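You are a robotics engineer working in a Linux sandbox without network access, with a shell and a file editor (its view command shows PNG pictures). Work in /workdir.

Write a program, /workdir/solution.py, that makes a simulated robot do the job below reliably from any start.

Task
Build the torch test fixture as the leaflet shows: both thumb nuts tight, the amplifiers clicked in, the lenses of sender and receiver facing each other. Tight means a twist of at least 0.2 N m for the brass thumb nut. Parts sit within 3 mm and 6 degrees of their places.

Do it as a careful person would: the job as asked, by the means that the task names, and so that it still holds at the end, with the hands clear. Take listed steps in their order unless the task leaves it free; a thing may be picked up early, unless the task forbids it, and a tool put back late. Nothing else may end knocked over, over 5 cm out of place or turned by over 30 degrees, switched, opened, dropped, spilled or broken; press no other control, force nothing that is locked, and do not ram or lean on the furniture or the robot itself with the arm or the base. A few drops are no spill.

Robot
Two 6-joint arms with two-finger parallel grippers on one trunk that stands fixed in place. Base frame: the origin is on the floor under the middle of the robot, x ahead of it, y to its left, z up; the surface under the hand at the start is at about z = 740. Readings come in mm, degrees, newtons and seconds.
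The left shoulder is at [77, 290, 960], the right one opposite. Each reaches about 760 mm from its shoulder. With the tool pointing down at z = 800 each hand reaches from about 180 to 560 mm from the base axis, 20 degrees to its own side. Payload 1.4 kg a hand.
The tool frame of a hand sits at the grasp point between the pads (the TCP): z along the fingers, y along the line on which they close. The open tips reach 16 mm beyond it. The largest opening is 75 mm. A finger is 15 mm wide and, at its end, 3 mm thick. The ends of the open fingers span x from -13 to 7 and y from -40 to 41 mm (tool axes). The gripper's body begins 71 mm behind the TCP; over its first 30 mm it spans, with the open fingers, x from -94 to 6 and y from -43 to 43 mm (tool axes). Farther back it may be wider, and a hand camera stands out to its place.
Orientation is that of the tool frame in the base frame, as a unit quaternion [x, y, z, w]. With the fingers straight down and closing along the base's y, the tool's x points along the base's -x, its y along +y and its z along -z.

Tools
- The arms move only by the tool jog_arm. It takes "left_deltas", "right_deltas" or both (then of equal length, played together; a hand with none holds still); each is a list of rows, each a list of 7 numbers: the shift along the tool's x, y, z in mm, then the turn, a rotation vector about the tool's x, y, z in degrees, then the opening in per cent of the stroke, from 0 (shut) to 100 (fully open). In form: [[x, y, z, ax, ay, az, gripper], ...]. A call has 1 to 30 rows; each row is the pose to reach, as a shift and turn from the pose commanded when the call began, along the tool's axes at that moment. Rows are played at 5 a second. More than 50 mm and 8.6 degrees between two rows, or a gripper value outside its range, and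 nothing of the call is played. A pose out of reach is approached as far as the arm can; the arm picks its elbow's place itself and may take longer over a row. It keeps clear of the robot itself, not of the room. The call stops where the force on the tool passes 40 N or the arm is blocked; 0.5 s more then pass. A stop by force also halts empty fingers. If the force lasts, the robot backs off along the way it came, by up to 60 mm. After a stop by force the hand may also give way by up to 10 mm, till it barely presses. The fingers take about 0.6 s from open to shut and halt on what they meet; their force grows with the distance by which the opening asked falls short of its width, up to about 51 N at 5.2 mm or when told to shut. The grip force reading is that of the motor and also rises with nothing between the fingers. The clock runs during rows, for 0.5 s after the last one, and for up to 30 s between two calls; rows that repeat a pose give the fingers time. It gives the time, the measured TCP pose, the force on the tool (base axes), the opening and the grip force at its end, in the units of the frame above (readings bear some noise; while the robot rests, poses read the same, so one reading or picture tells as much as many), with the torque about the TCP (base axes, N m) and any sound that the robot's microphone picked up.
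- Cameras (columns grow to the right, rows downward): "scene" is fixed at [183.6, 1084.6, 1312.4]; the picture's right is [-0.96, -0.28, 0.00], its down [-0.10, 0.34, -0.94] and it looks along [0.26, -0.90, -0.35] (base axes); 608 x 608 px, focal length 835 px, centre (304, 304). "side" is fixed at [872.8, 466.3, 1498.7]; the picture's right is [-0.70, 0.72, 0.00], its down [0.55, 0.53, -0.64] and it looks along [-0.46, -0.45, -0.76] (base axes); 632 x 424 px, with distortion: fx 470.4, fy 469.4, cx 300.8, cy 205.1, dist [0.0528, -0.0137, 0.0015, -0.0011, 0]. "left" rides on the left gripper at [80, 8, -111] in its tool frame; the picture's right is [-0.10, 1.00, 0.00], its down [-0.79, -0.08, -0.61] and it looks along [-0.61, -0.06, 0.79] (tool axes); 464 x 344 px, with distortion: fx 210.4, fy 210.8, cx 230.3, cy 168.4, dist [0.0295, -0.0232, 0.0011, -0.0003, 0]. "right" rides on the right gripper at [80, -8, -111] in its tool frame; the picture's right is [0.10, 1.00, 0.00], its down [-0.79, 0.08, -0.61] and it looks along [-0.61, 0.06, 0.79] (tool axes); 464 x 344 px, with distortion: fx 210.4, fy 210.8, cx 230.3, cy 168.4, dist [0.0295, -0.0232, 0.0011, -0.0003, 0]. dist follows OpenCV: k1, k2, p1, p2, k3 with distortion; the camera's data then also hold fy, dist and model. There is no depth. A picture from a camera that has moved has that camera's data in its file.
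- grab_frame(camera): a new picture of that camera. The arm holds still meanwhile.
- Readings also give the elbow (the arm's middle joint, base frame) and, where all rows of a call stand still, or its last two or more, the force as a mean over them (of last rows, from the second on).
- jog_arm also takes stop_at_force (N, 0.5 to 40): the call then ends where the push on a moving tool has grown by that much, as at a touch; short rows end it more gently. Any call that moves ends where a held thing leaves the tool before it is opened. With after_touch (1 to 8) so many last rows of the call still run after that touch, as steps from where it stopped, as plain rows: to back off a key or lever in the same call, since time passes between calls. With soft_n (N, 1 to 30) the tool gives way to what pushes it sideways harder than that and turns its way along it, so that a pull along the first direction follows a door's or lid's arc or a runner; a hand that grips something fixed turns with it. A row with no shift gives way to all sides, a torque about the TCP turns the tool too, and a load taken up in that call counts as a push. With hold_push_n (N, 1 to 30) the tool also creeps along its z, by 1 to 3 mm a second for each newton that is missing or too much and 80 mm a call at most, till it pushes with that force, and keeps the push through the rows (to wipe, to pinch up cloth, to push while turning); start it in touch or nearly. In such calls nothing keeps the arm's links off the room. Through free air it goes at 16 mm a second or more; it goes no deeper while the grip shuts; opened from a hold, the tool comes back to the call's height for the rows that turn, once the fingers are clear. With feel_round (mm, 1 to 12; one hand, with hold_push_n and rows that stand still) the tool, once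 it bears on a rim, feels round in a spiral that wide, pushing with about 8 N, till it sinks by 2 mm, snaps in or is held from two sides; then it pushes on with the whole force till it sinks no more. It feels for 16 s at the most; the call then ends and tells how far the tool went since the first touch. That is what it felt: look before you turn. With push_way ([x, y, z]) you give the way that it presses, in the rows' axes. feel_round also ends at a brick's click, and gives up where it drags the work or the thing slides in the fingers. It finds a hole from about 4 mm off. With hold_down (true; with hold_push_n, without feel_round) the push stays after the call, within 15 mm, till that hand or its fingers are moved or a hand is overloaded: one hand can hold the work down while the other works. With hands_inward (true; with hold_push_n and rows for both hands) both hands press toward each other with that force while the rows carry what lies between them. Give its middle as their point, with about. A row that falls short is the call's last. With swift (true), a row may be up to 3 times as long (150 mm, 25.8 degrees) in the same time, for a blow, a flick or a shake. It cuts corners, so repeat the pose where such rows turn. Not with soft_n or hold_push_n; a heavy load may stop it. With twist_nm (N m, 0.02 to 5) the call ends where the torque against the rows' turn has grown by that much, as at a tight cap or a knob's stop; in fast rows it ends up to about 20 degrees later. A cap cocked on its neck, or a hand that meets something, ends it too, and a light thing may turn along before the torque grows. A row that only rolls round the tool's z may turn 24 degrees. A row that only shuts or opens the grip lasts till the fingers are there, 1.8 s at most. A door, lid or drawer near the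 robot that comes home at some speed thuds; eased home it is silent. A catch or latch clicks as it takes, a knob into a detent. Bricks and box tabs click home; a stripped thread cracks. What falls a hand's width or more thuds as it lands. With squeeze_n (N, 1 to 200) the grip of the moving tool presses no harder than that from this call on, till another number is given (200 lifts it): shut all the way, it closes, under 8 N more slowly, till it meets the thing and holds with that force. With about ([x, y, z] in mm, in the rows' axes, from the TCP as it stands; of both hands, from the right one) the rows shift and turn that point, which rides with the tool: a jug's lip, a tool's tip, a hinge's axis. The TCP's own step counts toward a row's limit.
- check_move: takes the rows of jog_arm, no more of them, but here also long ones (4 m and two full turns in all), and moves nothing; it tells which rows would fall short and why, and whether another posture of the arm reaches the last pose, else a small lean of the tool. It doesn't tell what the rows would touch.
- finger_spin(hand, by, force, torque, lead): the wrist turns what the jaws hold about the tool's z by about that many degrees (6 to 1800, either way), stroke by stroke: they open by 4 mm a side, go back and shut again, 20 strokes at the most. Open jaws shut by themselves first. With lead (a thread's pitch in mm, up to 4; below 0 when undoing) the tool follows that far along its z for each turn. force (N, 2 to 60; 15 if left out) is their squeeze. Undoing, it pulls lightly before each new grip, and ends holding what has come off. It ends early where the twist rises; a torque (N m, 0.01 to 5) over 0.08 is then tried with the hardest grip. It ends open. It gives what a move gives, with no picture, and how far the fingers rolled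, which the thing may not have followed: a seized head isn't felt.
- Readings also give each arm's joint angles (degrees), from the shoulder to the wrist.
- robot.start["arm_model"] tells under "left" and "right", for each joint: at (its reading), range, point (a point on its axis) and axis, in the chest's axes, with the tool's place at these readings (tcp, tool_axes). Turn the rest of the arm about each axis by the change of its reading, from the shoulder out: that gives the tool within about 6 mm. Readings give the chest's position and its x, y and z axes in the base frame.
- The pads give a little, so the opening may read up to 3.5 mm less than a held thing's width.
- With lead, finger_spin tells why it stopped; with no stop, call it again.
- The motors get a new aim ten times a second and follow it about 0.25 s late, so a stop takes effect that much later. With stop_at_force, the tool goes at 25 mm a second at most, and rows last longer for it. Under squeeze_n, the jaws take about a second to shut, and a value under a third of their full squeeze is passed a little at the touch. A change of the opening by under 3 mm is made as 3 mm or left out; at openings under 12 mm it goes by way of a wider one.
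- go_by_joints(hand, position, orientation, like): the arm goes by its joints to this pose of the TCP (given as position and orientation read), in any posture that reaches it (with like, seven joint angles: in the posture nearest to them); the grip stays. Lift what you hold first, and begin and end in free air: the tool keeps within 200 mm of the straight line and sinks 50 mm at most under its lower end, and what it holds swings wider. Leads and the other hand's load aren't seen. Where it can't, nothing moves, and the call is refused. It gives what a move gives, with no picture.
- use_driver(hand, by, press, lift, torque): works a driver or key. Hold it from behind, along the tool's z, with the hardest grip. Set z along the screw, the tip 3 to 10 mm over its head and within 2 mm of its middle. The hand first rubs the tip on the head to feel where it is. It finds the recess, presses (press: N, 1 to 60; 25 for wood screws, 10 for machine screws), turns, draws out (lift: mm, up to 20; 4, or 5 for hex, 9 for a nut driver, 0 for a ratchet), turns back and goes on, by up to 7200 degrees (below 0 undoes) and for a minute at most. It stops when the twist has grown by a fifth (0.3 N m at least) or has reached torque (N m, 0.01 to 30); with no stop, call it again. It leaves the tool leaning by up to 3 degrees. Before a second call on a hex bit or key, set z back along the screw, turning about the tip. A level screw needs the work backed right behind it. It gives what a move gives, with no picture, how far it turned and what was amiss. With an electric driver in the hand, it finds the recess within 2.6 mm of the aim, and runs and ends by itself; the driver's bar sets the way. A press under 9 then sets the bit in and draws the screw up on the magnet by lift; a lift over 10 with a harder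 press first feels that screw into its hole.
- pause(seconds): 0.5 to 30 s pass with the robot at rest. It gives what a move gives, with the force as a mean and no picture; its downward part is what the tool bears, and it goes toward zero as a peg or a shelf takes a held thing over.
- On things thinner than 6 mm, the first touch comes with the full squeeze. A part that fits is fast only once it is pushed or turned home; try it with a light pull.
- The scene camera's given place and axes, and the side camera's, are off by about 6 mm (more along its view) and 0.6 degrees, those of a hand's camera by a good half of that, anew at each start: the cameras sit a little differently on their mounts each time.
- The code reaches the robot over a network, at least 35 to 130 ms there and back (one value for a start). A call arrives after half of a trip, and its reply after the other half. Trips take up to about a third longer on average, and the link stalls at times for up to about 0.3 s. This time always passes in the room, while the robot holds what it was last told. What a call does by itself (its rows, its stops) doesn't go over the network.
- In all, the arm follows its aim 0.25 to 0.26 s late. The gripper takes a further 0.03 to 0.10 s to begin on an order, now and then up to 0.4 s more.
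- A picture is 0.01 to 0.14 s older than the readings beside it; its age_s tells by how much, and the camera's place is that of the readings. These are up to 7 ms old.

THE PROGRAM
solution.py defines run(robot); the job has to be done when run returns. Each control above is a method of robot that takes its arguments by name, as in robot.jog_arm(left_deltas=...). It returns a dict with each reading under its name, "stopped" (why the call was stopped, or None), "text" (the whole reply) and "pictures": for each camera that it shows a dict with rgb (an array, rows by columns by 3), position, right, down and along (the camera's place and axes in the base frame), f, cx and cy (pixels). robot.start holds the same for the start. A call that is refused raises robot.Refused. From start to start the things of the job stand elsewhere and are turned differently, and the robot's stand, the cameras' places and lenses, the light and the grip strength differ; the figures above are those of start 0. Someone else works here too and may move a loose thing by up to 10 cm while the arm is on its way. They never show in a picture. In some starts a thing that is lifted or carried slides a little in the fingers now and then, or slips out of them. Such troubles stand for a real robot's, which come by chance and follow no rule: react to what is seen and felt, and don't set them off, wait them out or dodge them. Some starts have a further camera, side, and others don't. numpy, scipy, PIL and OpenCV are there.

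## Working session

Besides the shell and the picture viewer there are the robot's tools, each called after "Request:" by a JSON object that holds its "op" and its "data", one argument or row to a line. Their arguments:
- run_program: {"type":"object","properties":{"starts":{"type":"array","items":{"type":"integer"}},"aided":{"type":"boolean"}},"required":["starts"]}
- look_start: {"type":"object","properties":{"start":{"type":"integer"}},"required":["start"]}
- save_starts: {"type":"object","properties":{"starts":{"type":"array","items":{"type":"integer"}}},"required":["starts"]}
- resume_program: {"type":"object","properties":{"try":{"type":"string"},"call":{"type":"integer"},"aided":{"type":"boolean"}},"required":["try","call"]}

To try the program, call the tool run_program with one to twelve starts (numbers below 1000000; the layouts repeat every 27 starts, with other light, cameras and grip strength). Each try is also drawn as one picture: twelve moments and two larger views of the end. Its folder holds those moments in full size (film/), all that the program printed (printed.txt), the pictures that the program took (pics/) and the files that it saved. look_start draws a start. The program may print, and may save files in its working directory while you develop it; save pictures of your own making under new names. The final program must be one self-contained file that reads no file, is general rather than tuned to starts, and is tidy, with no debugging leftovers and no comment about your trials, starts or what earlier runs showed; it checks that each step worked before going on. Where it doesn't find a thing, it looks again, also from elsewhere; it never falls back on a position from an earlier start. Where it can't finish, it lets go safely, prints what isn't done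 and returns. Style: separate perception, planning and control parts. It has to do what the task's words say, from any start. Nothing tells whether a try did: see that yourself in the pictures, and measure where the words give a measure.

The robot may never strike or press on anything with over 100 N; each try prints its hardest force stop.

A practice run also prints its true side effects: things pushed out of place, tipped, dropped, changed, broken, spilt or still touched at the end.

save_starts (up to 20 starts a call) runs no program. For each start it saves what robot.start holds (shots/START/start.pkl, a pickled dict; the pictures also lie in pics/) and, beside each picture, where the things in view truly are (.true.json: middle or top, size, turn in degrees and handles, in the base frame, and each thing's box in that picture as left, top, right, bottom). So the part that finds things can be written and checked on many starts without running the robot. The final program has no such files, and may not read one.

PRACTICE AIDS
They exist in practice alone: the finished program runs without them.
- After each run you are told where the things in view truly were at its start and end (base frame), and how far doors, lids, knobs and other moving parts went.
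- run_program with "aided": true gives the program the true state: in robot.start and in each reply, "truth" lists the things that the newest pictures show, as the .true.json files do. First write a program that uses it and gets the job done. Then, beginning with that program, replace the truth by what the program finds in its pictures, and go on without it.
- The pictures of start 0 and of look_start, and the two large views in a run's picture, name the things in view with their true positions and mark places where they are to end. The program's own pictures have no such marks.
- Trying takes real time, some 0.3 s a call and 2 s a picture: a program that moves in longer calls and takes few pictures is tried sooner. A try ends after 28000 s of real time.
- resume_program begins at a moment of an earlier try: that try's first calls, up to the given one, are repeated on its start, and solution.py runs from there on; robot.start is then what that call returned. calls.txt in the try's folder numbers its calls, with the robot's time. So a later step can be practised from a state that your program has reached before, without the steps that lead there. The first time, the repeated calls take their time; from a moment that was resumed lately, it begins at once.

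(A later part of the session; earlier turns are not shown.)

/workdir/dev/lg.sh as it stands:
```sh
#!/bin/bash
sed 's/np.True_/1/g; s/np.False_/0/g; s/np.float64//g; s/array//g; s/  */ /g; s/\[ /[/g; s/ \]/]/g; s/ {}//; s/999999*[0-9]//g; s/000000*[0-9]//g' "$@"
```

```bash
cd /workdir; for s in 170 175 179 181 184 185; do echo -n "$s: "; awk '/^==/{k=$2} /peck [01]/{p=p $2} /sink [01]/{p=p ($2==1?"":"x")} /SEATED|does not go in/{if(p!=""){printf "%s:%s ",k,p}; p=""}' runs/028_start$s/log.txt; echo; done; grep -h "sink" runs/028*/log.txt | dev/lg.sh | awk '{print $(NF-2), $0}' | sort -n | cut -d' ' -f2- | awk '{k=$(NF-2); n[k]++; if(n[k]<=7) print}' | cut -c1-90
```

```text
170: buff:1 buff:1 buff:1 buff:1 plat:1 nut:1 nut:1 ampl:01 ampl:1 nest:1 hold:1 gaug:1 post:1 post:1 rece:1 send:1 
175: buff:1 buff:1 buff:1 buff:1 plat:1 nut:1 nut:1 ampl:1 ampl:001 nest:1 hold:001 gaug:1 post:1 post:1 rece:0000000000 rece:1 send:1 
179: buff:1 buff:01 buff:1 buff:1 plat:01 nut:1 nut:1 ampl:00001 ampl:001 nest:1 hold:1 gaug:001 post:1 post:1 rece:0001 send:1 
181: buff:1 buff:1 buff:1 buff:1 plat:1 nut:1 nut:1 ampl:001 ampl:1 nest:1 hold:001 gaug:1 post:001 post:01 rece:1 send:01 
184: buff:1 buff:1 buff:1 buff:1 plat:1 nut:1 nut:1 ampl:1 ampl:1 nest:00001 hold:01 gaug:01 post:1 post:001 rece:1 send:01 
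185: buff:1 buff:1 buff:1 buff:1 plat:1 nut:1 nut:1 ampl:1 ampl:00001 nest:1 hold:1 gaug:1 post:1 post:1 rece:1 send:1 
 sink 1 [0.6 -0.4 9.8 -0.7 -0.4 -0.6] of 6 n 10
 sink 1 [1.1 1.7 9.0 0.4 -0.9 -0.2] of 6 n 10
 sink 1 [1.3 1.6 10.6 -0.0 -0.6 -0.7] of 6 n 10
 sink 1 [1.5 2.3 7.6 0.0 -0.7 -0.2] of 6 n 10
 sink 1 [2.3 0.4 8.6 -1.0 -2.3 -0.2] of 6 n 10
 sink 1 [2.5 2.9 8.5 0.1 -0.1 -0.3] of 6 n 10
 sink 1 [2.8 -0.7 11.0 -0.1 -0.4 -0.6] of 6 n 10
 sink 1 [-0.1 1.9 13.0 0.3 0.7 0.2] of 11.5 n 1
 sink 1 [0.3 1.7 12.3 0.1 -1.1 -0.3] of 11.5 n 1
 sink 1 [0.9 -0.0 11.3 -0.6 -0.6 0.2] of 11.5 n 1
 sink 1 [1.0 -0.6 11.9 -0.0 -0.6 -0.4] of 11.5 n 1
 sink 1 [1.0 0.5 12.7 0.1 -0.8 -0.1] of 11.5 n 1
 sink 1 [1.6 0.1 13.2 -0.3 -0.3 -0.5] of 11.5 n 1
 sink 1 [-0.4 -0.9 13.8 0.6 -0.2 -0.6] of 12 n 1
 sink 1 [0.4 -1.8 12.0 -0.8 -1.2 -0.2] of 12 n 1
 sink 1 [0.9 0.8 12.8 -0.1 -0.1 -0.2] of 12 n 1
 sink 1 [0.9 1.0 12.4 -0.5 -0.4 -0.5] of 12 n 1
 sink 1 [1.8 -0.7 13.8 -0.6 -0.5 -0.3] of 12 n 1
 sink 1 [3.0 0.4 13.3 -1.1 -2.0 -0.1] of 12 n 1
 sink 1 [-0.3 0.0 13.5 -0.8 -0.2 -0.2] of 13 n 1
 sink 1 [-0.6 -0.1 12.7 -0.1 -1.5 -0.5] of 13 n 1
 sink 1 [0.3 -3.2 12.3 -1.0 -1.2 -0.6] of 13 n 1
 sink 1 [0.6 -0.8 13.4 -0.6 -0.8 -0.4] of 13 n 1
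 sink 1 [1.1 1.0 13.7 -0.7 -1.1 -0.4] of 13 n 1
 sink 1 [1.2 -2.5 12.6 0.4 -1.1 -0.6] of 13 n 1
 sink 1 [1.4 -0.8 13.1 0.2 -1.3 -0.4] of 13 n 1
 sink 1 [-0.2 0.1 14.8 0.3 -0.1 -0.5] of 14 n 1
 sink 1 [-0.2 1.7 14.4 0.1 -0.1 -0.1] of 14 n 1
 sink 1 [0.0 1.7 15.3 0.7 -0.2 -0.1] of 14 n 1
 sink 1 [0.1 1.0 14.1 0.5 -0.0 -0.1] of 14 n 1
 sink 1 [0.1 1.3 14.3 0.6 -1.3 -0.1] of 14 n 1
 sink 1 [0.2 0.2 14.8 0.8 -2.0 -0.2] of 14 n 1
 sink 1 [0.4 0.5 14.9 0.4 -1.5 -0.3] of 14 n 1
 sink 1 [-0.2 0.7 10.1 0.6 -1.3 -0.6] of 15 n 1
 sink 1 [0.2 0.7 9.9 -0.7 -1.2 0.0] of 15 n 1
 sink 1 [0.4 1.0 10.2 0.4 0.5 -0.4] of 15 n 1
 sink 1 [0.5 -1.5 10.2 0.6 0.2 -0.6] of 15 n 1
 sink 1 [0.5 0.9 9.5 0.0 0.2 -0.2] of 15 n 1
 sink 1 [0.9 -0.7 10.1 0.2 0.4 -0.3] of 15 n 1
 sink 1 [1.0 -0.4 9.9 -0.4 -1.7 -0.5] of 15 n 1
 sink 1 [-0.2 -1.2 25.6 -0.8 -0.9 -0.1] of 23 n 1
 sink 1 [-0.3 -2.1 24.2 -0.5 -1.1 -0.1] of 23 n 1
 sink 1 [0.0 -1.9 23.4 0.0 -0.5 -0.1] of 23 n 1
 sink 1 [0.5 0.8 25.1 0.1 -0.6 0.2] of 23 n 1
 sink 1 [0.6 -1.1 23.0 0.8 -0.3 -0.4] of 23 n 1
 sink 1 [0.7 -2.5 24.0 0.7 -0.1 -0.5] of 23 n 1
 sink 1 [-0.6 0.5 34.3 -0.1 -0.5 -0.5] of 31 n 1
 sink 1 [0.4 1.9 32.8 0.6 -0.8 -0.1] of 31 n 1
 sink 1 [0.6 -1.8 34.0 -0.2 -2.4 -0.9] of 31 n 1
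 sink 1 [0.8 -0.2 32.7 -2.3 1.0 0.5] of 31 n 1
 sink 1 [1.1 -0.9 33.1 -0.5 -1.2 -0.7] of 31 n 1
 sink 1 [1.3 -1.3 31.9 0.3 -1.3 -0.5] of 31 n 1
 sink 1 [1.5 0.9 32.6 0.6 -1.2 -0.3] of 31 n 1
 sink 1 [-1.3 -3.4 41.4 -3.5 -0.5 0.5] of 43 n 4
 sink 1 [0.8 -0.6 45.7 0.1 -0.5 -0.5] of 43 n 1
 sink 1 [0.8 -1.8 43.5 -0.8 -1.6 -0.4] of 43 n 1
 sink 1 [1.1 0.1 43.6 0.2 -0.4 -0.3] of 43 n 1
 sink 1 [1.2 0.7 46.0 -0.8 -0.7 -0.5] of 43 n 1
 sink 1 [1.4 -0.2 45.2 -0.6 -1.0 -0.3] of 43 n 1
 sink 1 [1.4 -1.1 45.0 0.4 -0.5 -0.4] of 43 n 1
 sink 1 [0.4 1.6 56.0 0.7 -1.4 -0.7] of 55 n 1
 sink 1 [0.6 -1.7 55.0 -0.3 -0.1 -0.5] of 55 n 1
 sink 1 [1.4 -1.6 55.2 1.1 -0.8 -0.5] of 55 n 1
 sink 1 [3.9 -0.0 55.9 0.7 -0.5 -0.7] of 55 n 1
 sink 1 [4.5 -3.5 55.5 -0.3 -1.5 -0.9] of 55 n 1
 sink 1 [4.7 1.0 56.4 1.4 -1.5 -0.5] of 55 n 1
```

```bash
cd /workdir && cp -r src bak/src_1445 && cat dev/mk.sh && dev/mk.sh dev/log1.py dev/cfg.py && wc -l src/*.py solution.py && cat dev/cfg.py && cat dev/log1.py
```

```text
#!/bin/bash
# mk.sh file... : solution.py = src + extra dev files
cd /workdir; for f in src/*.py "$@"; do cat $f; echo; echo; done | sed -e :a -e '/^\n*$/{$d;N;ba' -e '}' > solution.py; python3 -m py_compile solution.py && wc -l solution.py
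2777 solution.py
    12 src/0_head.py
   243 src/a_geometry.py
   175 src/b_things.py
   222 src/c_arm.py
   294 src/d_vision.py
   279 src/e_find.py
   239 src/f_eyes.py
   332 src/g_plan.py
   222 src/h_control.py
   169 src/i_workplace.py
   304 src/j_skills.py
   115 src/k_job.py
  2777 solution.py
  5383 total
MAXTROUBLE,MAXT,SEATS,SKIP_AFTER=14,4200,None,8
import pickle,time,traceback
np.set_printoptions(precision=1,suppress=True,linewidth=250)
LOG=open('log.txt','w',buffering=1)
MAXTROUBLE,MAXT,SEATS,SKIP_AFTER,CASES=8,3000,None,None,True
class G: w0=time.time(); inrobot=0; inpic=0; npic=0; troubles=0; t=0; calls=0; truth=[]; F=None; job=None; pics=0; keep=[]
def fmt(a):
    if isinstance(a,(float,np.floating)): return f'{a:.2f}'.rstrip('0').rstrip('.')
    if isinstance(a,np.ndarray): return '['+' '.join(f'{x:.1f}' if abs(x)<99 else f'{x:.0f}' for x in a.ravel())+']'
    if isinstance(a,(list,tuple)): return '('+' '.join(map(fmt,a))+')'
    return str(a)
def log(*a): print(*map(fmt,a),file=LOG)
def clocks(): return f'| wall {time.time()-G.w0:.0f} cpu {time.process_time():.0f} rob {G.inrobot:.0f} pic {G.inpic:.0f}/{G.npic}'
def nm(k): return k.name.split()[-1][:4]
def tr(kind,place):
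    T=[t for t in G.truth if t['name']==kind.name]
    if not T or G.F is None or place is None: return ''
    c=apply(place,(3*('beam' in kind.name),0,0)); t=min(T,key=lambda t:np.linalg.norm(np.array(t['centre'])-G.F-c))
    return 'TRUE'+fmt(np.array(t['centre'])-G.F-c)+f" t{t['tilt']}/{angle_between(place[:3,2],EZ):.0f} y{t['yaw']:.0f}"
class Spy:
    def __init__(s,r):
        s.r=r; s.start=r.start; s.Refused=r.Refused; G.truth=r.start.get('truth') or []
        pl=[t for t in G.truth if t['name']=='nest plate']
        if pl and G.F is None: G.F=np.array([pl[0]['centre'][0]+150,pl[0]['centre'][1],0])
    def __getattr__(s,n):
        def f(**k):
            G.calls+=1; w=time.time(); r=getattr(s.r,n)(**k); w=time.time()-w; G.inrobot+=w*(n!='grab_frame'); G.inpic+=w*(n=='grab_frame'); G.npic+=n=='grab_frame'; G.t=r.get('time_s',G.t); G.last=r
            if r.get('truth'): G.truth=r['truth']+[t for t in G.truth if t['name'] not in {u['name'] for u in r['truth']}]
            if r.get('heard'): log('   heard',r['heard'],G.t)
            if 'out of reach' in r.get('text',''): log('   SHORT',[l for l in r['text'].split('\n') if 'out of reach' in l][0][:200],G.t)
            if r.get('stopped'): log('   STOP',r['stopped'][:150],G.t,'call',G.calls)
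            return r
        return f
def wrap(cls,name,after=None,before=None):
    holder=cls if isinstance(cls,dict) else cls.__dict__; raw=holder[name]; static=isinstance(raw,staticmethod); f=raw.__func__ if static else raw
    def g(*a,**k):
        pre=before(*a,**k) if before else None
        r=f(*a,**k)
        if after:
            try: after(r,pre,*a,**k)
            except Exception: log('LOGERR',name,traceback.format_exc()[-300:])
        return r
    if isinstance(cls,dict): cls[name]=g
    else: setattr(cls,name,staticmethod(g) if static else g)
def vdump(v): return dict(png=cv2.imencode('.png',v.raw)[1],free=cv2.imencode('.png',v.free)[1],**{k:getattr(v,k) for k in('focal','middle','lens','pose','given','doubt','camera','located','balance','height','width','posture')})
def bdump(B): return dict(base=B.base,obstacles=[[getattr(o,f) for f in Shape.FIELDS] for o in B.obstacles],parts=[(p.kind.name,p.pose,p.lost,bool(p.seat)) for p in B.parts])
def case(tag,views,**extra):
    G.pics+=1
    if CASES or tag=='survey': pickle.dump(dict(views=[vdump(v) for v in views],bench=bdump(G.job.bench),truth=G.truth,F=G.F,t=G.t,arms=[dict(q=a.q,cal=dict(a.calibration.__dict__,records=[]),opening=a.opening) for a in G.job.arms],**extra),open(f'case_{G.pics:03d}_{tag}.pkl','wb'))
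    return G.pics
def stock(r,pre,W):
    for a in W.arms: log(a.hand,'mount',(a.calibration.camera_in_tool-a.calibration.first_mount)[:3,3],'off',a.calibration.values[:6])
    for p in W.bench.parts: log(' ',nm(p.kind),'LOST' if p.lost else (p.position,p.belief,min(p.lead,99),tr(p.kind,p.pose)))
    log('SET UP',G.t,list(W.eyes.fixed),clocks())
wrap(Workplace,'set_up',stock)
wrap(Eyes,'calibrate',lambda r,pre,E,arm,V:log('calibrate',arm.hand,r,''.join(str(int(v.located)) for v in V),G.t))
wrap(globals(),'find_leaflet',lambda r,pre,V:log('leaflet',r.centre[0],'case',case('survey',V)))
wrap(Workplace,'find',lambda r,pre,W,p,*a:log(' FIND',nm(p.kind),r,p.position if r else '',G.t),lambda W,p,*a:log(' find..',nm(p.kind)))
def sighted(r,pre,E,p,V):
    n=case('sight_'+nm(p.kind),V,index=E.bench.parts.index(p),result=r and r.fit.pose)
    if r is None: return log('  sight none')
    s,a=p.kind.offset(p.pose,r.fit.pose); log(f'  sight#{n}',nm(p.kind),''.join(v.camera[0].upper() if v.located else v.camera[0] for v in V),'b',r.belief,'sh',r.fit.share,'lead',round(min(r.lead,99)),'moved',s,round(a),tr(p.kind,r.fit.pose))
wrap(Eyes,'sight',sighted)
def held(r,pre,E,arm,V):
    n=case('held_'+nm(arm.held.kind),V,index=E.bench.parts.index(arm.held),in_hand=arm.in_hand,mount=arm.calibration.camera_in_tool,result=r)
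    log(f'  held#{n}',int(V[0].located),'unseen' if r is None else twist_between(arm.in_hand,r),tr(arm.held.kind,arm.tool@(arm.in_hand if r is None else r)))
wrap(Eyes,'sight_held',held)
wrap(Bench,'move_base',lambda r,pre,B,b:log('  BASE',twist_between(pose(),b)))
wrap(Job,'work_on',None,lambda J,s:log('==',nm(s.kind),np.array(s.centre[:2]),'t',round(G.t),'call',G.calls,clocks()))
wrap(Job,'move_aside',None,lambda J,p:log(' ASIDE',nm(p.kind),p.position))
wrap(Job,'inspect',None,lambda J:log('== inspect t',round(G.t)))
wrap(Job,'recover',None,lambda J:log(' recover',G.t))
wrap(Hands,'hover_over',lambda r,pre,H,p,s:log(' pick',r.arm.hand,p.position,'cost',r.cost,'tilt',round(tilt_of(r.tool)),'w',r.width,'skew'*bool(r.skew),r.skew or ''))
wrap(Hands,'close_in',lambda r,pre,arm,tool:log('  at grasp',arm.error(tool,PAD_CENTRE)[:3]@tool[:3,:3],arm.error(tool)[3:],'n',G.calls-pre),lambda *a:G.calls)
wrap(Hands,'pick',lambda r,pre,*a:log('  holding',r.opening,G.last.get(r.hand+'_finger_force')))
wrap(Hands,'carry',lambda r,pre,H,arm,home,h:log(' carried',r,'to',home[:3,3],'tilt',round(tilt_of(arm.tool)),'over',arm.held.position[2]-home[2,3]-h))
def trimmed(r,pre,arm,target,point=np.zeros(3),**k): G.trim=(arm.error(target,point),G.calls-pre)
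wrap(Arm,'trim',trimmed,lambda *a,**k:G.calls)
wrap(Hands,'peck',lambda r,pre,H,arm,seat,entry,mouth:log('  peck',int(r),'trim',G.trim[0][[0,1,5]],G.trim[1],'down',G.down,'end',arm.error(entry,mouth),'sag',arm.sag[3:],'c',G.calls))
wrap(Arm,'work_down',None,lambda arm,way,f,pt,*a:setattr(G,'down',apply(arm.tool,pt)[2]))
wrap(Hands,'sink',lambda r,pre,arm,seat,entry,mouth:log('  sink',int(r),arm.error(entry,mouth),'of',seat.travel,'n',G.calls-pre),lambda *a:G.calls)
wrap(Hands,'check_seat',lambda r,pre,H,p,s,V:log(' SEATED',nm(p.kind),*p.kind.offset(H.bench.goal(s),p.pose),tr(p.kind,s.pose)))
wrap(globals(),'plan_stroke',lambda r,pre,*a:log(' strokes',r and (r[0].hand,r[2],'tilt',round(tilt_of(r[1])))))
def let_go(arm,opening): G.end=(arm.moment.copy(),arm.opening,arm.tool,(arm.aim-arm.q) if arm.aim is not None else None)
wrap(Arm,'let_go',None,let_go)
wrap(Hands,'stroke',lambda r,pre,H,arm,nut,sweep,last:log('  stroke',round(r[0]),int(r[1]),'e0',getattr(G,'e0',None),'mz',round(G.end[0][2],2),'op',G.end[1],'z',nut.position[2],round(G.t)))
wrap(Hands,'swing_back',lambda r,pre,arm,tool,c,a:setattr(G,'e0',(arm.error(tool,PAD_CENTRE)[:3]@tool[:3,:3],G.calls-pre)),lambda *a:G.calls)
_glide=Arm.glide
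def glide(arm,corners,*a,**k):
    q0=arm.q
    try: _glide(arm,corners,*a,**k)
    except Stopped as e:
        log('   glide',str(e)[:30],arm.hand,'from',q0,'to',np.array(corners[-1]),'at',arm.q,traceback.extract_stack()[-2].name,traceback.extract_stack()[-3].name); raise
Arm.glide=glide
_play=Arm.play; G.moves=[]
def play(arm,aims,grips=None,**k):
    rec=dict(call=G.calls,t=G.t,hand=arm.hand,by=[f.name for f in traceback.extract_stack()[:-1] if f.name not in('g','wd','glide')][-5:],q0=arm.q,aim0=arm.aim,aims=np.float32(aims),sag=arm.sag.copy(),load=arm.load,goal=arm.mishaps[-1] if arm.mishaps else None,tool0=arm.tool,held=arm.held and arm.held.kind.name)
    G.moves.append(rec)
    try: _play(arm,aims,grips,**k)
    finally: rec.update(q1=arm.q,tool1=arm.tool,F=G.last.get(arm.hand+'_contact_force'))
Arm.play=play
_ci=Hands.close_in
def ci(arm,tool):
    try: _ci(arm,tool)
    except Trouble:
        log('  close_in failed',arm.hand,arm.error(tool,PAD_CENTRE)[:3]@tool[:3,:3],'q',arm.q,'want',arm.posture_for(tool)-arm.q,'call',G.calls); raise
Hands.close_in=staticmethod(ci)
_wd=Arm.work_down
def wd(arm,way,force,point,*a,**k):
    _wd(arm,way,force,point,*a,**k)
    if force>8.5:
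        t=None
        if G.truth:
            G.spy.grab_frame(camera=arm.hand); t=tr(arm.held.kind,arm.held.pose)
        log('   press',force,'z',apply(arm.tool,point)[2],'F',np.array(G.last[arm.hand+'_contact_force']) if arm.hand+'_contact_force' in G.last else '',t)
Arm.work_down=wd
_choose=Job.work_on
def work_on(J,seat):
    G.tries=getattr(G,'tries',{}); G.tries[seat]=G.tries.get(seat,0)+1
    if SKIP_AFTER and G.tries[seat]>SKIP_AFTER:
        log('SKIPPING',nm(seat.kind)); gone=[seat]
        for s in J.seats:
            if s.host in gone: gone.append(s)
        for arm in J.arms:
            if arm.held: J.hands.put_aside(arm)
        J.seats[:]=[s for s in J.seats if s not in gone]; return
    _choose(J,seat)
Job.work_on=work_on
_run=run; _init=Job.__init__
def init(s,r):
    _init(s,r); G.job=s; G.spy=r
    if SEATS is not None: s.seats=[s.seats[i] for i in SEATS]
Job.__init__=init
_print=print
def print(*a,**k):
    _print(*a,**k)
    if k: return
    log('!!',*a,round(G.t))
    G.troubles+=str(a[0]).startswith('Trying')
    if G.troubles>=MAXTROUBLE or G.t>MAXT: raise KeyError('dev cap')
def run(robot):
    t=time.process_time()
    try: _run(Spy(robot))
    except Exception as e: log(traceback.format_exc()[-900:] if 'dev cap' not in str(e) else 'CAP'); _print('CRASH' if 'dev cap' not in str(e) else 'CAP')
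    pickle.dump(G.moves,open('moves.pkl','wb')); log('END',G.t,'calls',G.calls,clocks())
```

```bash
cd /workdir && cat src/h_control.py src/i_workplace.py
```

```text
# ----------------------------------------------------------------------------
# Control: moving a soft arm with sticky joints
# ----------------------------------------------------------------------------
ROW_TIME, JOINT_LAG = 0.2, np.array([0.04, 0.04, 0.04, 0.25, 0.25, 0.25])
DROOP = np.array([0, 0.15, 0.25, 0, 0, 0])
SHAKE = np.array([1.9, 1.9, -1.7, -1.7, 1.45, 1.45, -1.25, -1.25, 1.1, 1.1, 0])
FULL_OPENING, FULL_SQUEEZE = 75.0, 200


class Trouble(Exception):
    """A step did not work out; the message says how."""


class Stopped(Trouble):
    """A move was cut short or refused by the robot."""


class Arm:
    """One arm: its readings, its motors' aim, and what its gripper holds."""

    def __init__(self, robot, hand):
        self.robot, self.hand, self.partner = robot, hand, None
        self.q, self.heading = read_joints(hand, robot.start), np.zeros(6)
        self.aim, self.grip, self.heard = None, FULL_OPENING, ""
        self.held, self.in_hand, self.load, self.sag = None, None, 0.0, np.zeros(6)
        self.mishaps = []
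        mount = inverse(shifted(tool_at(self.q), foot(hand))) @ View(robot.start["pictures"][hand]).given
        self.calibration = Calibration(pose(foot(hand)), mount)
        self.read(robot.start)

    @property
    def tool(self):
        return self.calibration.tool(self.q, self.heading)

    def wariness(self, postures):
        """A cost for postures near those in which something has gone wrong."""
        return sum(1.5 * np.exp(-np.sum((postures - q) ** 2, -1) / 18 ** 2) for q in self.mishaps)

    def read(self, reply):
        q = read_joints(self.hand, reply)
        self.heading = np.where(np.abs(q - self.q) > 0.25, np.sign(q - self.q), self.heading)
        self.q, self.opening, self.moment = q, reply[self.hand + "_opening"], np.array(reply[self.hand + "_moment"])
        self.angles, self.heard = reply[self.hand + "_joint angles"], self.heard + str(reply.get("heard") or "")
        if self.held:
            self.held.pose = self.tool @ self.in_hand

    def send(self, control, **arguments):
        """Calls one of the robot's controls. After a stop, the aims of both arms are unknown."""
        try:
            reply = getattr(self.robot, control)(**arguments)
        except self.robot.Refused as refusal:
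            raise Stopped(f"refused: {refusal}") from None
        self.read(reply)
        self.partner.read(reply)
        if reply["stopped"] or "out of reach" in reply["text"]:
            self.aim = self.partner.aim = None
            raise Stopped(reply["stopped"] or "a move fell short")

    def take_aim(self, rise=0.0):
        """Sets the motors' aim to a known posture, where the arm stands or a little above, and clear of the robot."""
        for _ in range(5):
            q = np.clip(joints_for(shifted(tool_at(self.q), rise * EZ)), JOINT_LOW + 1, JOINT_HIGH - 1)
            tool = shifted(tool_at(q), foot(self.hand))
            with contextlib.suppress(Stopped):
                if body_room(self.hand, np.array([self.q, q]), self.opening).min() > BODY_ROOM:
                    self.send("go_by_joints", hand=self.hand, position=tool[:3, 3].tolist(), like=self.angles,
                              orientation=Rotation.from_matrix(tool[:3, :3]).as_quat().tolist())
                    self.aim = q
                    return
            with contextlib.suppress(Stopped):
                self.edge_away()
        raise Stopped("the arm cannot get going again")

    def edge_away(self):
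        """Takes the hand a short step up, or away from the robot's own body if that is near."""
        tool = tool_at(self.q)
        shifts = 10 * about(2, [0, 0, 0, 0, 60, -60]) @ about(1, [0, 30, 60, 90, 80, 80]) @ EZ
        shift = shifts[np.argmax(body_room(self.hand, joints_for(shifted(tool, shifts)), self.opening))]
        self.jog(pose([shift @ tool[:3, :3]] * 2), np.full(2, self.grip))

    def jog(self, moves, grips, **options):
        rows = np.c_[moves[:, :3, 3], turn_vector(moves[:, :3, :3]), np.clip(grips / FULL_OPENING, 0, 1) * 100]
        self.grip = grips[-1]
        self.send("jog_arm", **{self.hand + "_deltas": rows.tolist()}, **options)

    def play(self, aims, grips=None, **options):
        """Plays one aim a row, with more rows where a step would be too long."""
        if self.aim is None:
            self.take_aim()
        aims = np.r_[[self.aim], np.clip(aims, JOINT_LOW - 0.5, JOINT_HIGH + 0.5)]
        tools = tool_at(aims)
        steps = twist_between(tools[:-1], tools[1:])
        cuts = 1 + np.maximum(np.linalg.norm(steps[:, :3], axis=1) // 46, np.linalg.norm(steps[:, 3:], axis=1) // 8.2)
        grips = np.repeat(np.broadcast_to(self.grip if grips is None else grips, len(steps)), cuts.astype(int))
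        aims = np.concatenate([np.linspace(a, b, int(n) + 1)[1:] for a, b, n in zip(aims, aims[1:], cuts)])
        for chunk in np.array_split(np.arange(len(aims)), (len(aims) + 29) // 30):
            self.jog(inverse(tool_at(self.aim)) @ tool_at(aims[chunk]), grips[chunk], **options)
            self.aim = aims[chunk[-1]]

    def set_grip(self, opening, squeeze=FULL_SQUEEZE):
        self.jog(np.array([pose(), pose()]), np.array([opening, opening], float), squeeze_n=squeeze)

    def bearing(self, q, force, point):
        """What to add to the aim at a posture for a point of the tool to press down with a force."""
        slopes = self.calibration.jacobian(q, apply(self.calibration.tool(q, 0), point))
        return -force * np.degrees(slopes[2]) / 1000 / STIFFNESS

    def support(self, q):
        """What to add to the aim at a posture for the arm to stay there with its load."""
        return self.sag - DROOP + (self.bearing(q, -self.load, self.in_hand[:3, 3]) if self.load else 0)

    def follow(self, way, grips=None, extra=0.0, **options):
        """Leads the joints along a way, one posture a row, far enough ahead to overcome their friction and lag.

        The lead is cut short where it would point into the robot's own stand."""
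        steps = np.diff(np.r_[[self.q], way], axis=0)
        plain = way + np.array([self.support(q) for q in way]) + extra
        friction = np.clip(steps / 0.01, -1, 1) * drag(way)
        leads = np.r_[friction + steps * JOINT_LAG / ROW_TIME, friction[-1:], np.zeros((1, 6))]
        choices = np.r_[plain, plain[-1:], plain[-1:]] + np.multiply.outer([1, 0.5, 0.25, 0], leads)
        room = np.array([body_room(self.hand, aims, max(self.opening, *grips or [0])) for aims in choices])
        aims = choices[np.argmax(np.minimum(room, BODY_ROOM), 0), np.arange(len(leads))]
        self.play(aims, None if grips is None else np.where(np.arange(len(aims)) < len(way) / 2, *grips), **options)

    def glide(self, corners, speed=32.0, grip=None):
        """Moves through corner postures, changing the grip half way; speed is in mm a row."""
        corners = np.r_[[self.q], corners]
        ways = [eased(a, b, speed) for a, b in zip(corners, corners[1:]) if np.abs(b - a).max() > 0.01]
        self.mishaps.append(corners[-1])
        self.follow(np.concatenate(ways or [corners[-1:]]), None if grip is None else (self.grip, grip))
        if np.abs(self.q - corners[-1]).max() > 3.5:
            self.settle()
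        if np.abs(self.q - corners[-1]).max() > 3.5:
            self.aim = None
            self.follow(eased(self.q, corners[-1], 6))
        if np.abs(self.q - corners[-1]).max() > 5:
            self.aim = None
            raise Stopped("the arm did not arrive")
        self.mishaps.pop()

    def settle(self):
        """Waits until the joints have stopped creeping."""
        for _ in range(4):
            q = self.q
            self.send("pause", seconds=0.5)
            if np.abs(self.q - q).max() < 0.15:
                break

    def posture_for(self, target, point=np.zeros(3), free=ALL_JOINTS, weights=(1, 1, 1, 1, 1, 1), start=None):
        """The posture that brings the tool, above all a point of it, nearest to a target by some of the joints."""
        q, weights = np.clip(self.q if start is None else start, JOINT_LOW, JOINT_HIGH), np.array(weights, float)
        for _ in range(8):
            heading = np.where(np.abs(q - self.q) > 0.25, np.sign(q - self.q), self.heading)
            now = self.calibration.tool(q, heading) @ pose(point)
            slopes = self.calibration.jacobian(q, now[:3, 3]) * weights[:, None] * free
            step = np.linalg.solve(slopes.T @ slopes + 1e-4 * np.eye(6),
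                                   slopes.T @ (twist_between(now, target @ pose(point)) * weights))
            q = q + step / max(1, np.abs(step).max() / 12)
            free, q = free & (q >= JOINT_LOW) & (q <= JOINT_HIGH), np.clip(q, JOINT_LOW, JOINT_HIGH)
            if np.abs(step).max() < 0.02:
                break
        return q

    def error(self, target, point=np.zeros(3)):
        return twist_between(self.tool @ pose(point), target @ pose(point))

    def reach(self, target, point=np.zeros(3), speed=8.0):
        """Goes a short way to a target. The elbow, which sticks and slips most, stays put unless it is needed."""
        q = self.posture_for(target, point, LIGHT_JOINTS, (1, 1, 1, 0.2, 0.2, 0.5))
        miss = twist_between(self.calibration.tool(q, self.heading) @ pose(point), target @ pose(point))
        self.glide([q if np.linalg.norm(miss) < 2.2 else self.posture_for(target, point)], speed)

    def rise(self, height, point=np.zeros(3), speed=5.0):
        """Raises or lowers a point of the tool by the shoulder alone."""
        self.glide([self.posture_for(shifted(self.tool, height * EZ), point, SHOULDER, (0, 0, 1, 0, 0, 0))], speed)

    def trim(self, target, point=np.zeros(3), tolerance=0.6, span=0.0, tries=3):
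        """Brings a point of the tool, and a span either side of it, over its target by shaking the wrist into place."""
        for _ in range(tries):
            error = self.error(target, point)
            if np.hypot(np.linalg.norm(error[:2]), span * np.radians(error[5])) < tolerance:
                break
            q = self.posture_for(target, point, WRIST_JOINTS, (1, 1, 0.02, 0.05, 0.05, 0.3 + span / 57))
            aims = q + self.support(q) + np.outer(SHAKE, drag(q) * WRIST_JOINTS * np.where(q > self.q, 1, -1))
            if body_room(self.hand, aims, self.opening).min() < BODY_ROOM:
                break
            self.play(aims)
            short = np.clip(q - self.q, -1, 1) * WRIST_JOINTS
            self.sag += 0.8 * (short - np.clip(short, -0.15, 0.15)) * bool(self.held)

    def line(self, shift, point, step):
        """Postures that carry a point of the tool along a straight line."""
        start, way, length = self.tool, [self.q], np.linalg.norm(shift)
        for share in np.linspace(0, 1, int(length / step) + 2)[1:]:
            way.append(self.posture_for(shifted(start, share * shift), point, LIGHT_JOINTS if length < 15 else ALL_JOINTS,
                                        (1, 1, 1, 0.15, 0.15, 0.3), way[-1]))
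        return np.array(way[1:])

    def circle(self, tool, centre, angles):
        """Postures that swing a tool pose round the upright through a centre."""
        return self.calibration.joints(pose(centre, about(2, angles)) @ shifted(tool, -centre), 0)

    def work_down(self, way, force, point, sway, twirl=0.7):
        """Follows a way while pressing down and circling the wrist, which eases a part into its fit."""
        rows, change = np.arange(len(way)), way[-1] - self.q
        circle = np.c_[np.zeros((len(way), 3)), np.cos(rows * np.pi / 2), np.sin(rows * np.pi / 2),
                       twirl * np.cos(rows * np.pi / 3)] * np.reshape(sway, (-1, 1))
        heading = np.where(SHOULDER, 1, np.sign(change) * (np.abs(change) > 0.3) * ~WRIST_JOINTS)
        aims = (way + self.support(way[-1]) + drag(way) * heading
                + np.outer(np.minimum((rows + 1) / 2, 1) * force, self.bearing(way[-1], 1, point)))
        self.play(np.r_[aims + circle, aims[-1:]])

    def relax(self):
        """Takes all push and lift off what the hand touches."""
        self.play([self.q - DROOP])

    def let_go(self, opening):
        self.held, self.load, self.sag = None, 0.0, np.zeros(6)
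        if self.aim is None:
            self.set_grip(opening)
        else:
            self.play(np.tile(self.q - DROOP, (4, 1)), np.repeat([self.grip, opening], 2))
# ----------------------------------------------------------------------------
# Control: getting about over the bench and looking for things
# ----------------------------------------------------------------------------
PARKED, OVERLOOK = np.array([15.0, -35, 100, 80, 0, 0]), np.array([-35.0, 5, 95, 75, 0, -10])
SURVEY = ((-40, 60), (-190, 60), (-190, 200), (-120, 330), (40, 330), (110, 200), (110, 60), (-60, 200))
UNSEEN = box(0, 0, 700, 1100, TABLE_TOP, TALLEST_LOOSE, "room")
LEAFLET_ZONE = box(270, 0, 300, 600, TABLE_TOP, 1000, "room")


class Workplace:
    """The bench, the arms and the eyes together. One arm works at a time, while the other is folded away."""

    def __init__(self, robot):
        self.bench, self.arms = Bench(), [Arm(robot, hand) for hand in HANDS]
        self.arms[0].partner, self.arms[1].partner = self.arms[::-1]
        self.eyes, self.keep_out = Eyes(robot, self.bench, self.arms), [UNSEEN, LEAFLET_ZONE]

    def scene(self, arm):
        """All that an arm has to keep clear of."""
        folded = apply(arm.partner.calibration.stand, tool_at(self.parked(arm.partner))[:3, 3])
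        return union([self.bench.shape(arm.held), cylinder(*folded[:2], 220, folded[2] - 30, 1400, "room")] + self.keep_out)

    @staticmethod
    def parked(arm):
        return PARKED * (HANDS[arm.hand], 1, 1, 1, 1, 1)

    def is_parked(self, arm):
        return np.abs(arm.q - self.parked(arm)).max() < 8

    def park(self, arm):
        if not self.is_parked(arm):
            self.travel(arm, self.parked(arm))

    def travel(self, arm, posture, opening=None):
        self.park(arm.partner)
        corners = plan_way(arm, posture, self.scene(arm), opening)
        if corners is None:
            raise Trouble("there is no clear way")
        arm.glide(corners, 26 if arm.held else 34, opening)

    def withdraw(self, arm):
        """Lifts a hand clear of what is round it."""
        arm.glide([plan_hover(arm, arm.tool, self.scene(arm))], 10)

    def back_off(self):
        """Gets the hands clear, as far as can be, after a move that was cut short."""
        for arm in self.arms:
            with contextlib.suppress(Stopped):
                if arm.aim is None and not self.is_parked(arm):
                    arm.take_aim(20)
                if not self.is_parked(arm):
                    self.withdraw(arm)

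    def face(self, point, distance, earlier=(), arms=None):
        """Brings a hand's camera to a new view of a point, and returns that arm; None if no view can be had."""
        unseen = [UNSEEN] * any(part.lost and part.kind.radius > 30 for part in self.bench.parts)
        sights, plans = [unit(point - view.eye) for view in earlier if view.camera in HANDS], []
        for arm in arms or self.arms:
            cost, posture = plan_view(arm, point, distance, self.bench.shape(*self.bench.parts),
                                      union([self.scene(arm)] + unseen), sights)
            plans.append((cost + 0.7 * self.is_parked(arm), arm, posture))
        _, arm, posture = min(plans, key=lambda plan: plan[0])
        if posture is None:
            return None
        try:
            self.travel(arm, posture, FULL_OPENING)
        except Trouble:
            self.back_off()
            return None
        return arm

    def views_of(self, point, distance, count):
        """Views of a point from several sides, and those from the cameras of the room."""
        views = []
        for _ in range(count):
            arm = self.face(point, distance, views)
            views += [self.eyes.look(arm.hand)] if arm else []
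        return views + [self.eyes.look(camera) for camera in self.eyes.fixed]

    def survey(self, arm, take, earlier=()):
        """Views of an arm's half of the bench."""
        views = []
        for x, y in SURVEY:
            point = np.array([x, y * HANDS[arm.hand], MAT_TOP + 15])
            if self.face(point, 255, views[-2:] + sharpest(earlier, point, 2), [arm]):
                views.append(take(arm.hand))
        return views

    def find_fixture(self):
        """The fixture's pose in the base frame, as the cameras of the room show it, or else those of the hands."""
        for camera in self.eyes.room_cameras + list(HANDS):
            arm = self.eyes.arms.get(camera)
            if arm:
                arm.glide([OVERLOOK * (HANDS[camera], 1, 1, 1, 1, 1)])
            fixture = self.eyes.find_fixture(camera)
            if arm:
                arm.glide([self.parked(arm)])
            if fixture is not None:
                return fixture
        raise Trouble("the fixture's base is not in sight")

    def set_up(self):
        """Finds the fixture, learns the errors of arms and cameras, and takes stock of all on the bench."""
        for arm in self.arms:
            arm.glide([self.parked(arm)], 40, FULL_OPENING)
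        fixture = self.find_fixture()
        for arm in self.arms:
            arm.calibration.first_stand = inverse(fixture) @ pose(foot(arm.hand))
        self.bench.obstacles.append(ROBOT_STAND.at(inverse(fixture)))
        views = self.eyes.calibrate_room_cameras(fixture)
        for arm in self.arms:
            own = self.survey(arm, self.eyes.grab)
            if not self.eyes.calibrate(arm, own):
                own += self.survey(arm, self.eyes.grab, own)
                if not self.eyes.calibrate(arm, own):
                    raise Trouble(f"the {arm.hand} hand's camera does not make out the fixture")
            views += own
        self.bench.obstacles.append(find_leaflet(views))
        self.keep_out = []
        self.eyes.take_stock(views)
        for part in self.bench.parts:
            if part.lost or part.belief < SURE_BELIEF and not self.confirm(part):
                self.find(part, views)

    def study(self, part, count):
        """Takes close views of a part from new sides, until it is sure how it lies; False if it is not there."""
        views, sighting = [], None
        for _ in range(count):
            arm = self.face(part.position, 150, views + sharpest(part.views, part.position, 1))
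            views += [self.eyes.look(arm.hand)] if arm else []
            sighting = self.eyes.sight(part, views)
            if sighting and sighting.belief > SURE_BELIEF and sighting.lead > CLEAR_LEAD:
                break
        if sighting and sighting.belief > LEAST_BELIEF:
            part.accept(sighting)
        return bool(sighting) and sighting.belief > LEAST_BELIEF

    def confirm(self, part):
        """Whether a closer look bears out a doubtful sighting."""
        if not self.study(part, 3) or part.belief < part.bar:
            part.lose()
        return not part.lost

    def searches(self, part, views):
        """Sets of views, each with the area to search in: those at hand or round a part's last place, then new ones."""
        if views:
            yield views, BENCH_AREA
        elif part.pose is not None:
            middle = np.r_[part.position[:2], MAT_TOP]
            yield self.views_of(middle, 260, 3), middle[:2] + np.array([[-135], [135]])
        views = [view for arm in self.arms for view in self.survey(arm, self.eyes.look, views)]
        self.park(self.arms[1])
        yield views + [self.eyes.look(camera) for camera in self.eyes.fixed], BENCH_AREA + [[-30], [30]]

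    def find(self, part, views=()):
        """Looks for a lost part; where it shows nowhere well, the best faint sighting has to do. False if there is none."""
        faint = []
        for views, area in self.searches(part, views):
            for sighting in Finder(views, self.bench.shape(), part.kind).search(area)[:3]:
                if sighting.belief > LEAST_BELIEF - 0.1:
                    part.accept(sighting)
                    if self.study(part, 3):
                        if part.belief > FAIR_BELIEF:
                            return True
                        faint.append((part.belief, part.pose))
                    part.lose()
        if faint:
            (part.belief, part.pose), part.bar, part.lost = max(faint, key=lambda seen: seen[0]), LEAST_BELIEF, False
        return bool(faint)
```

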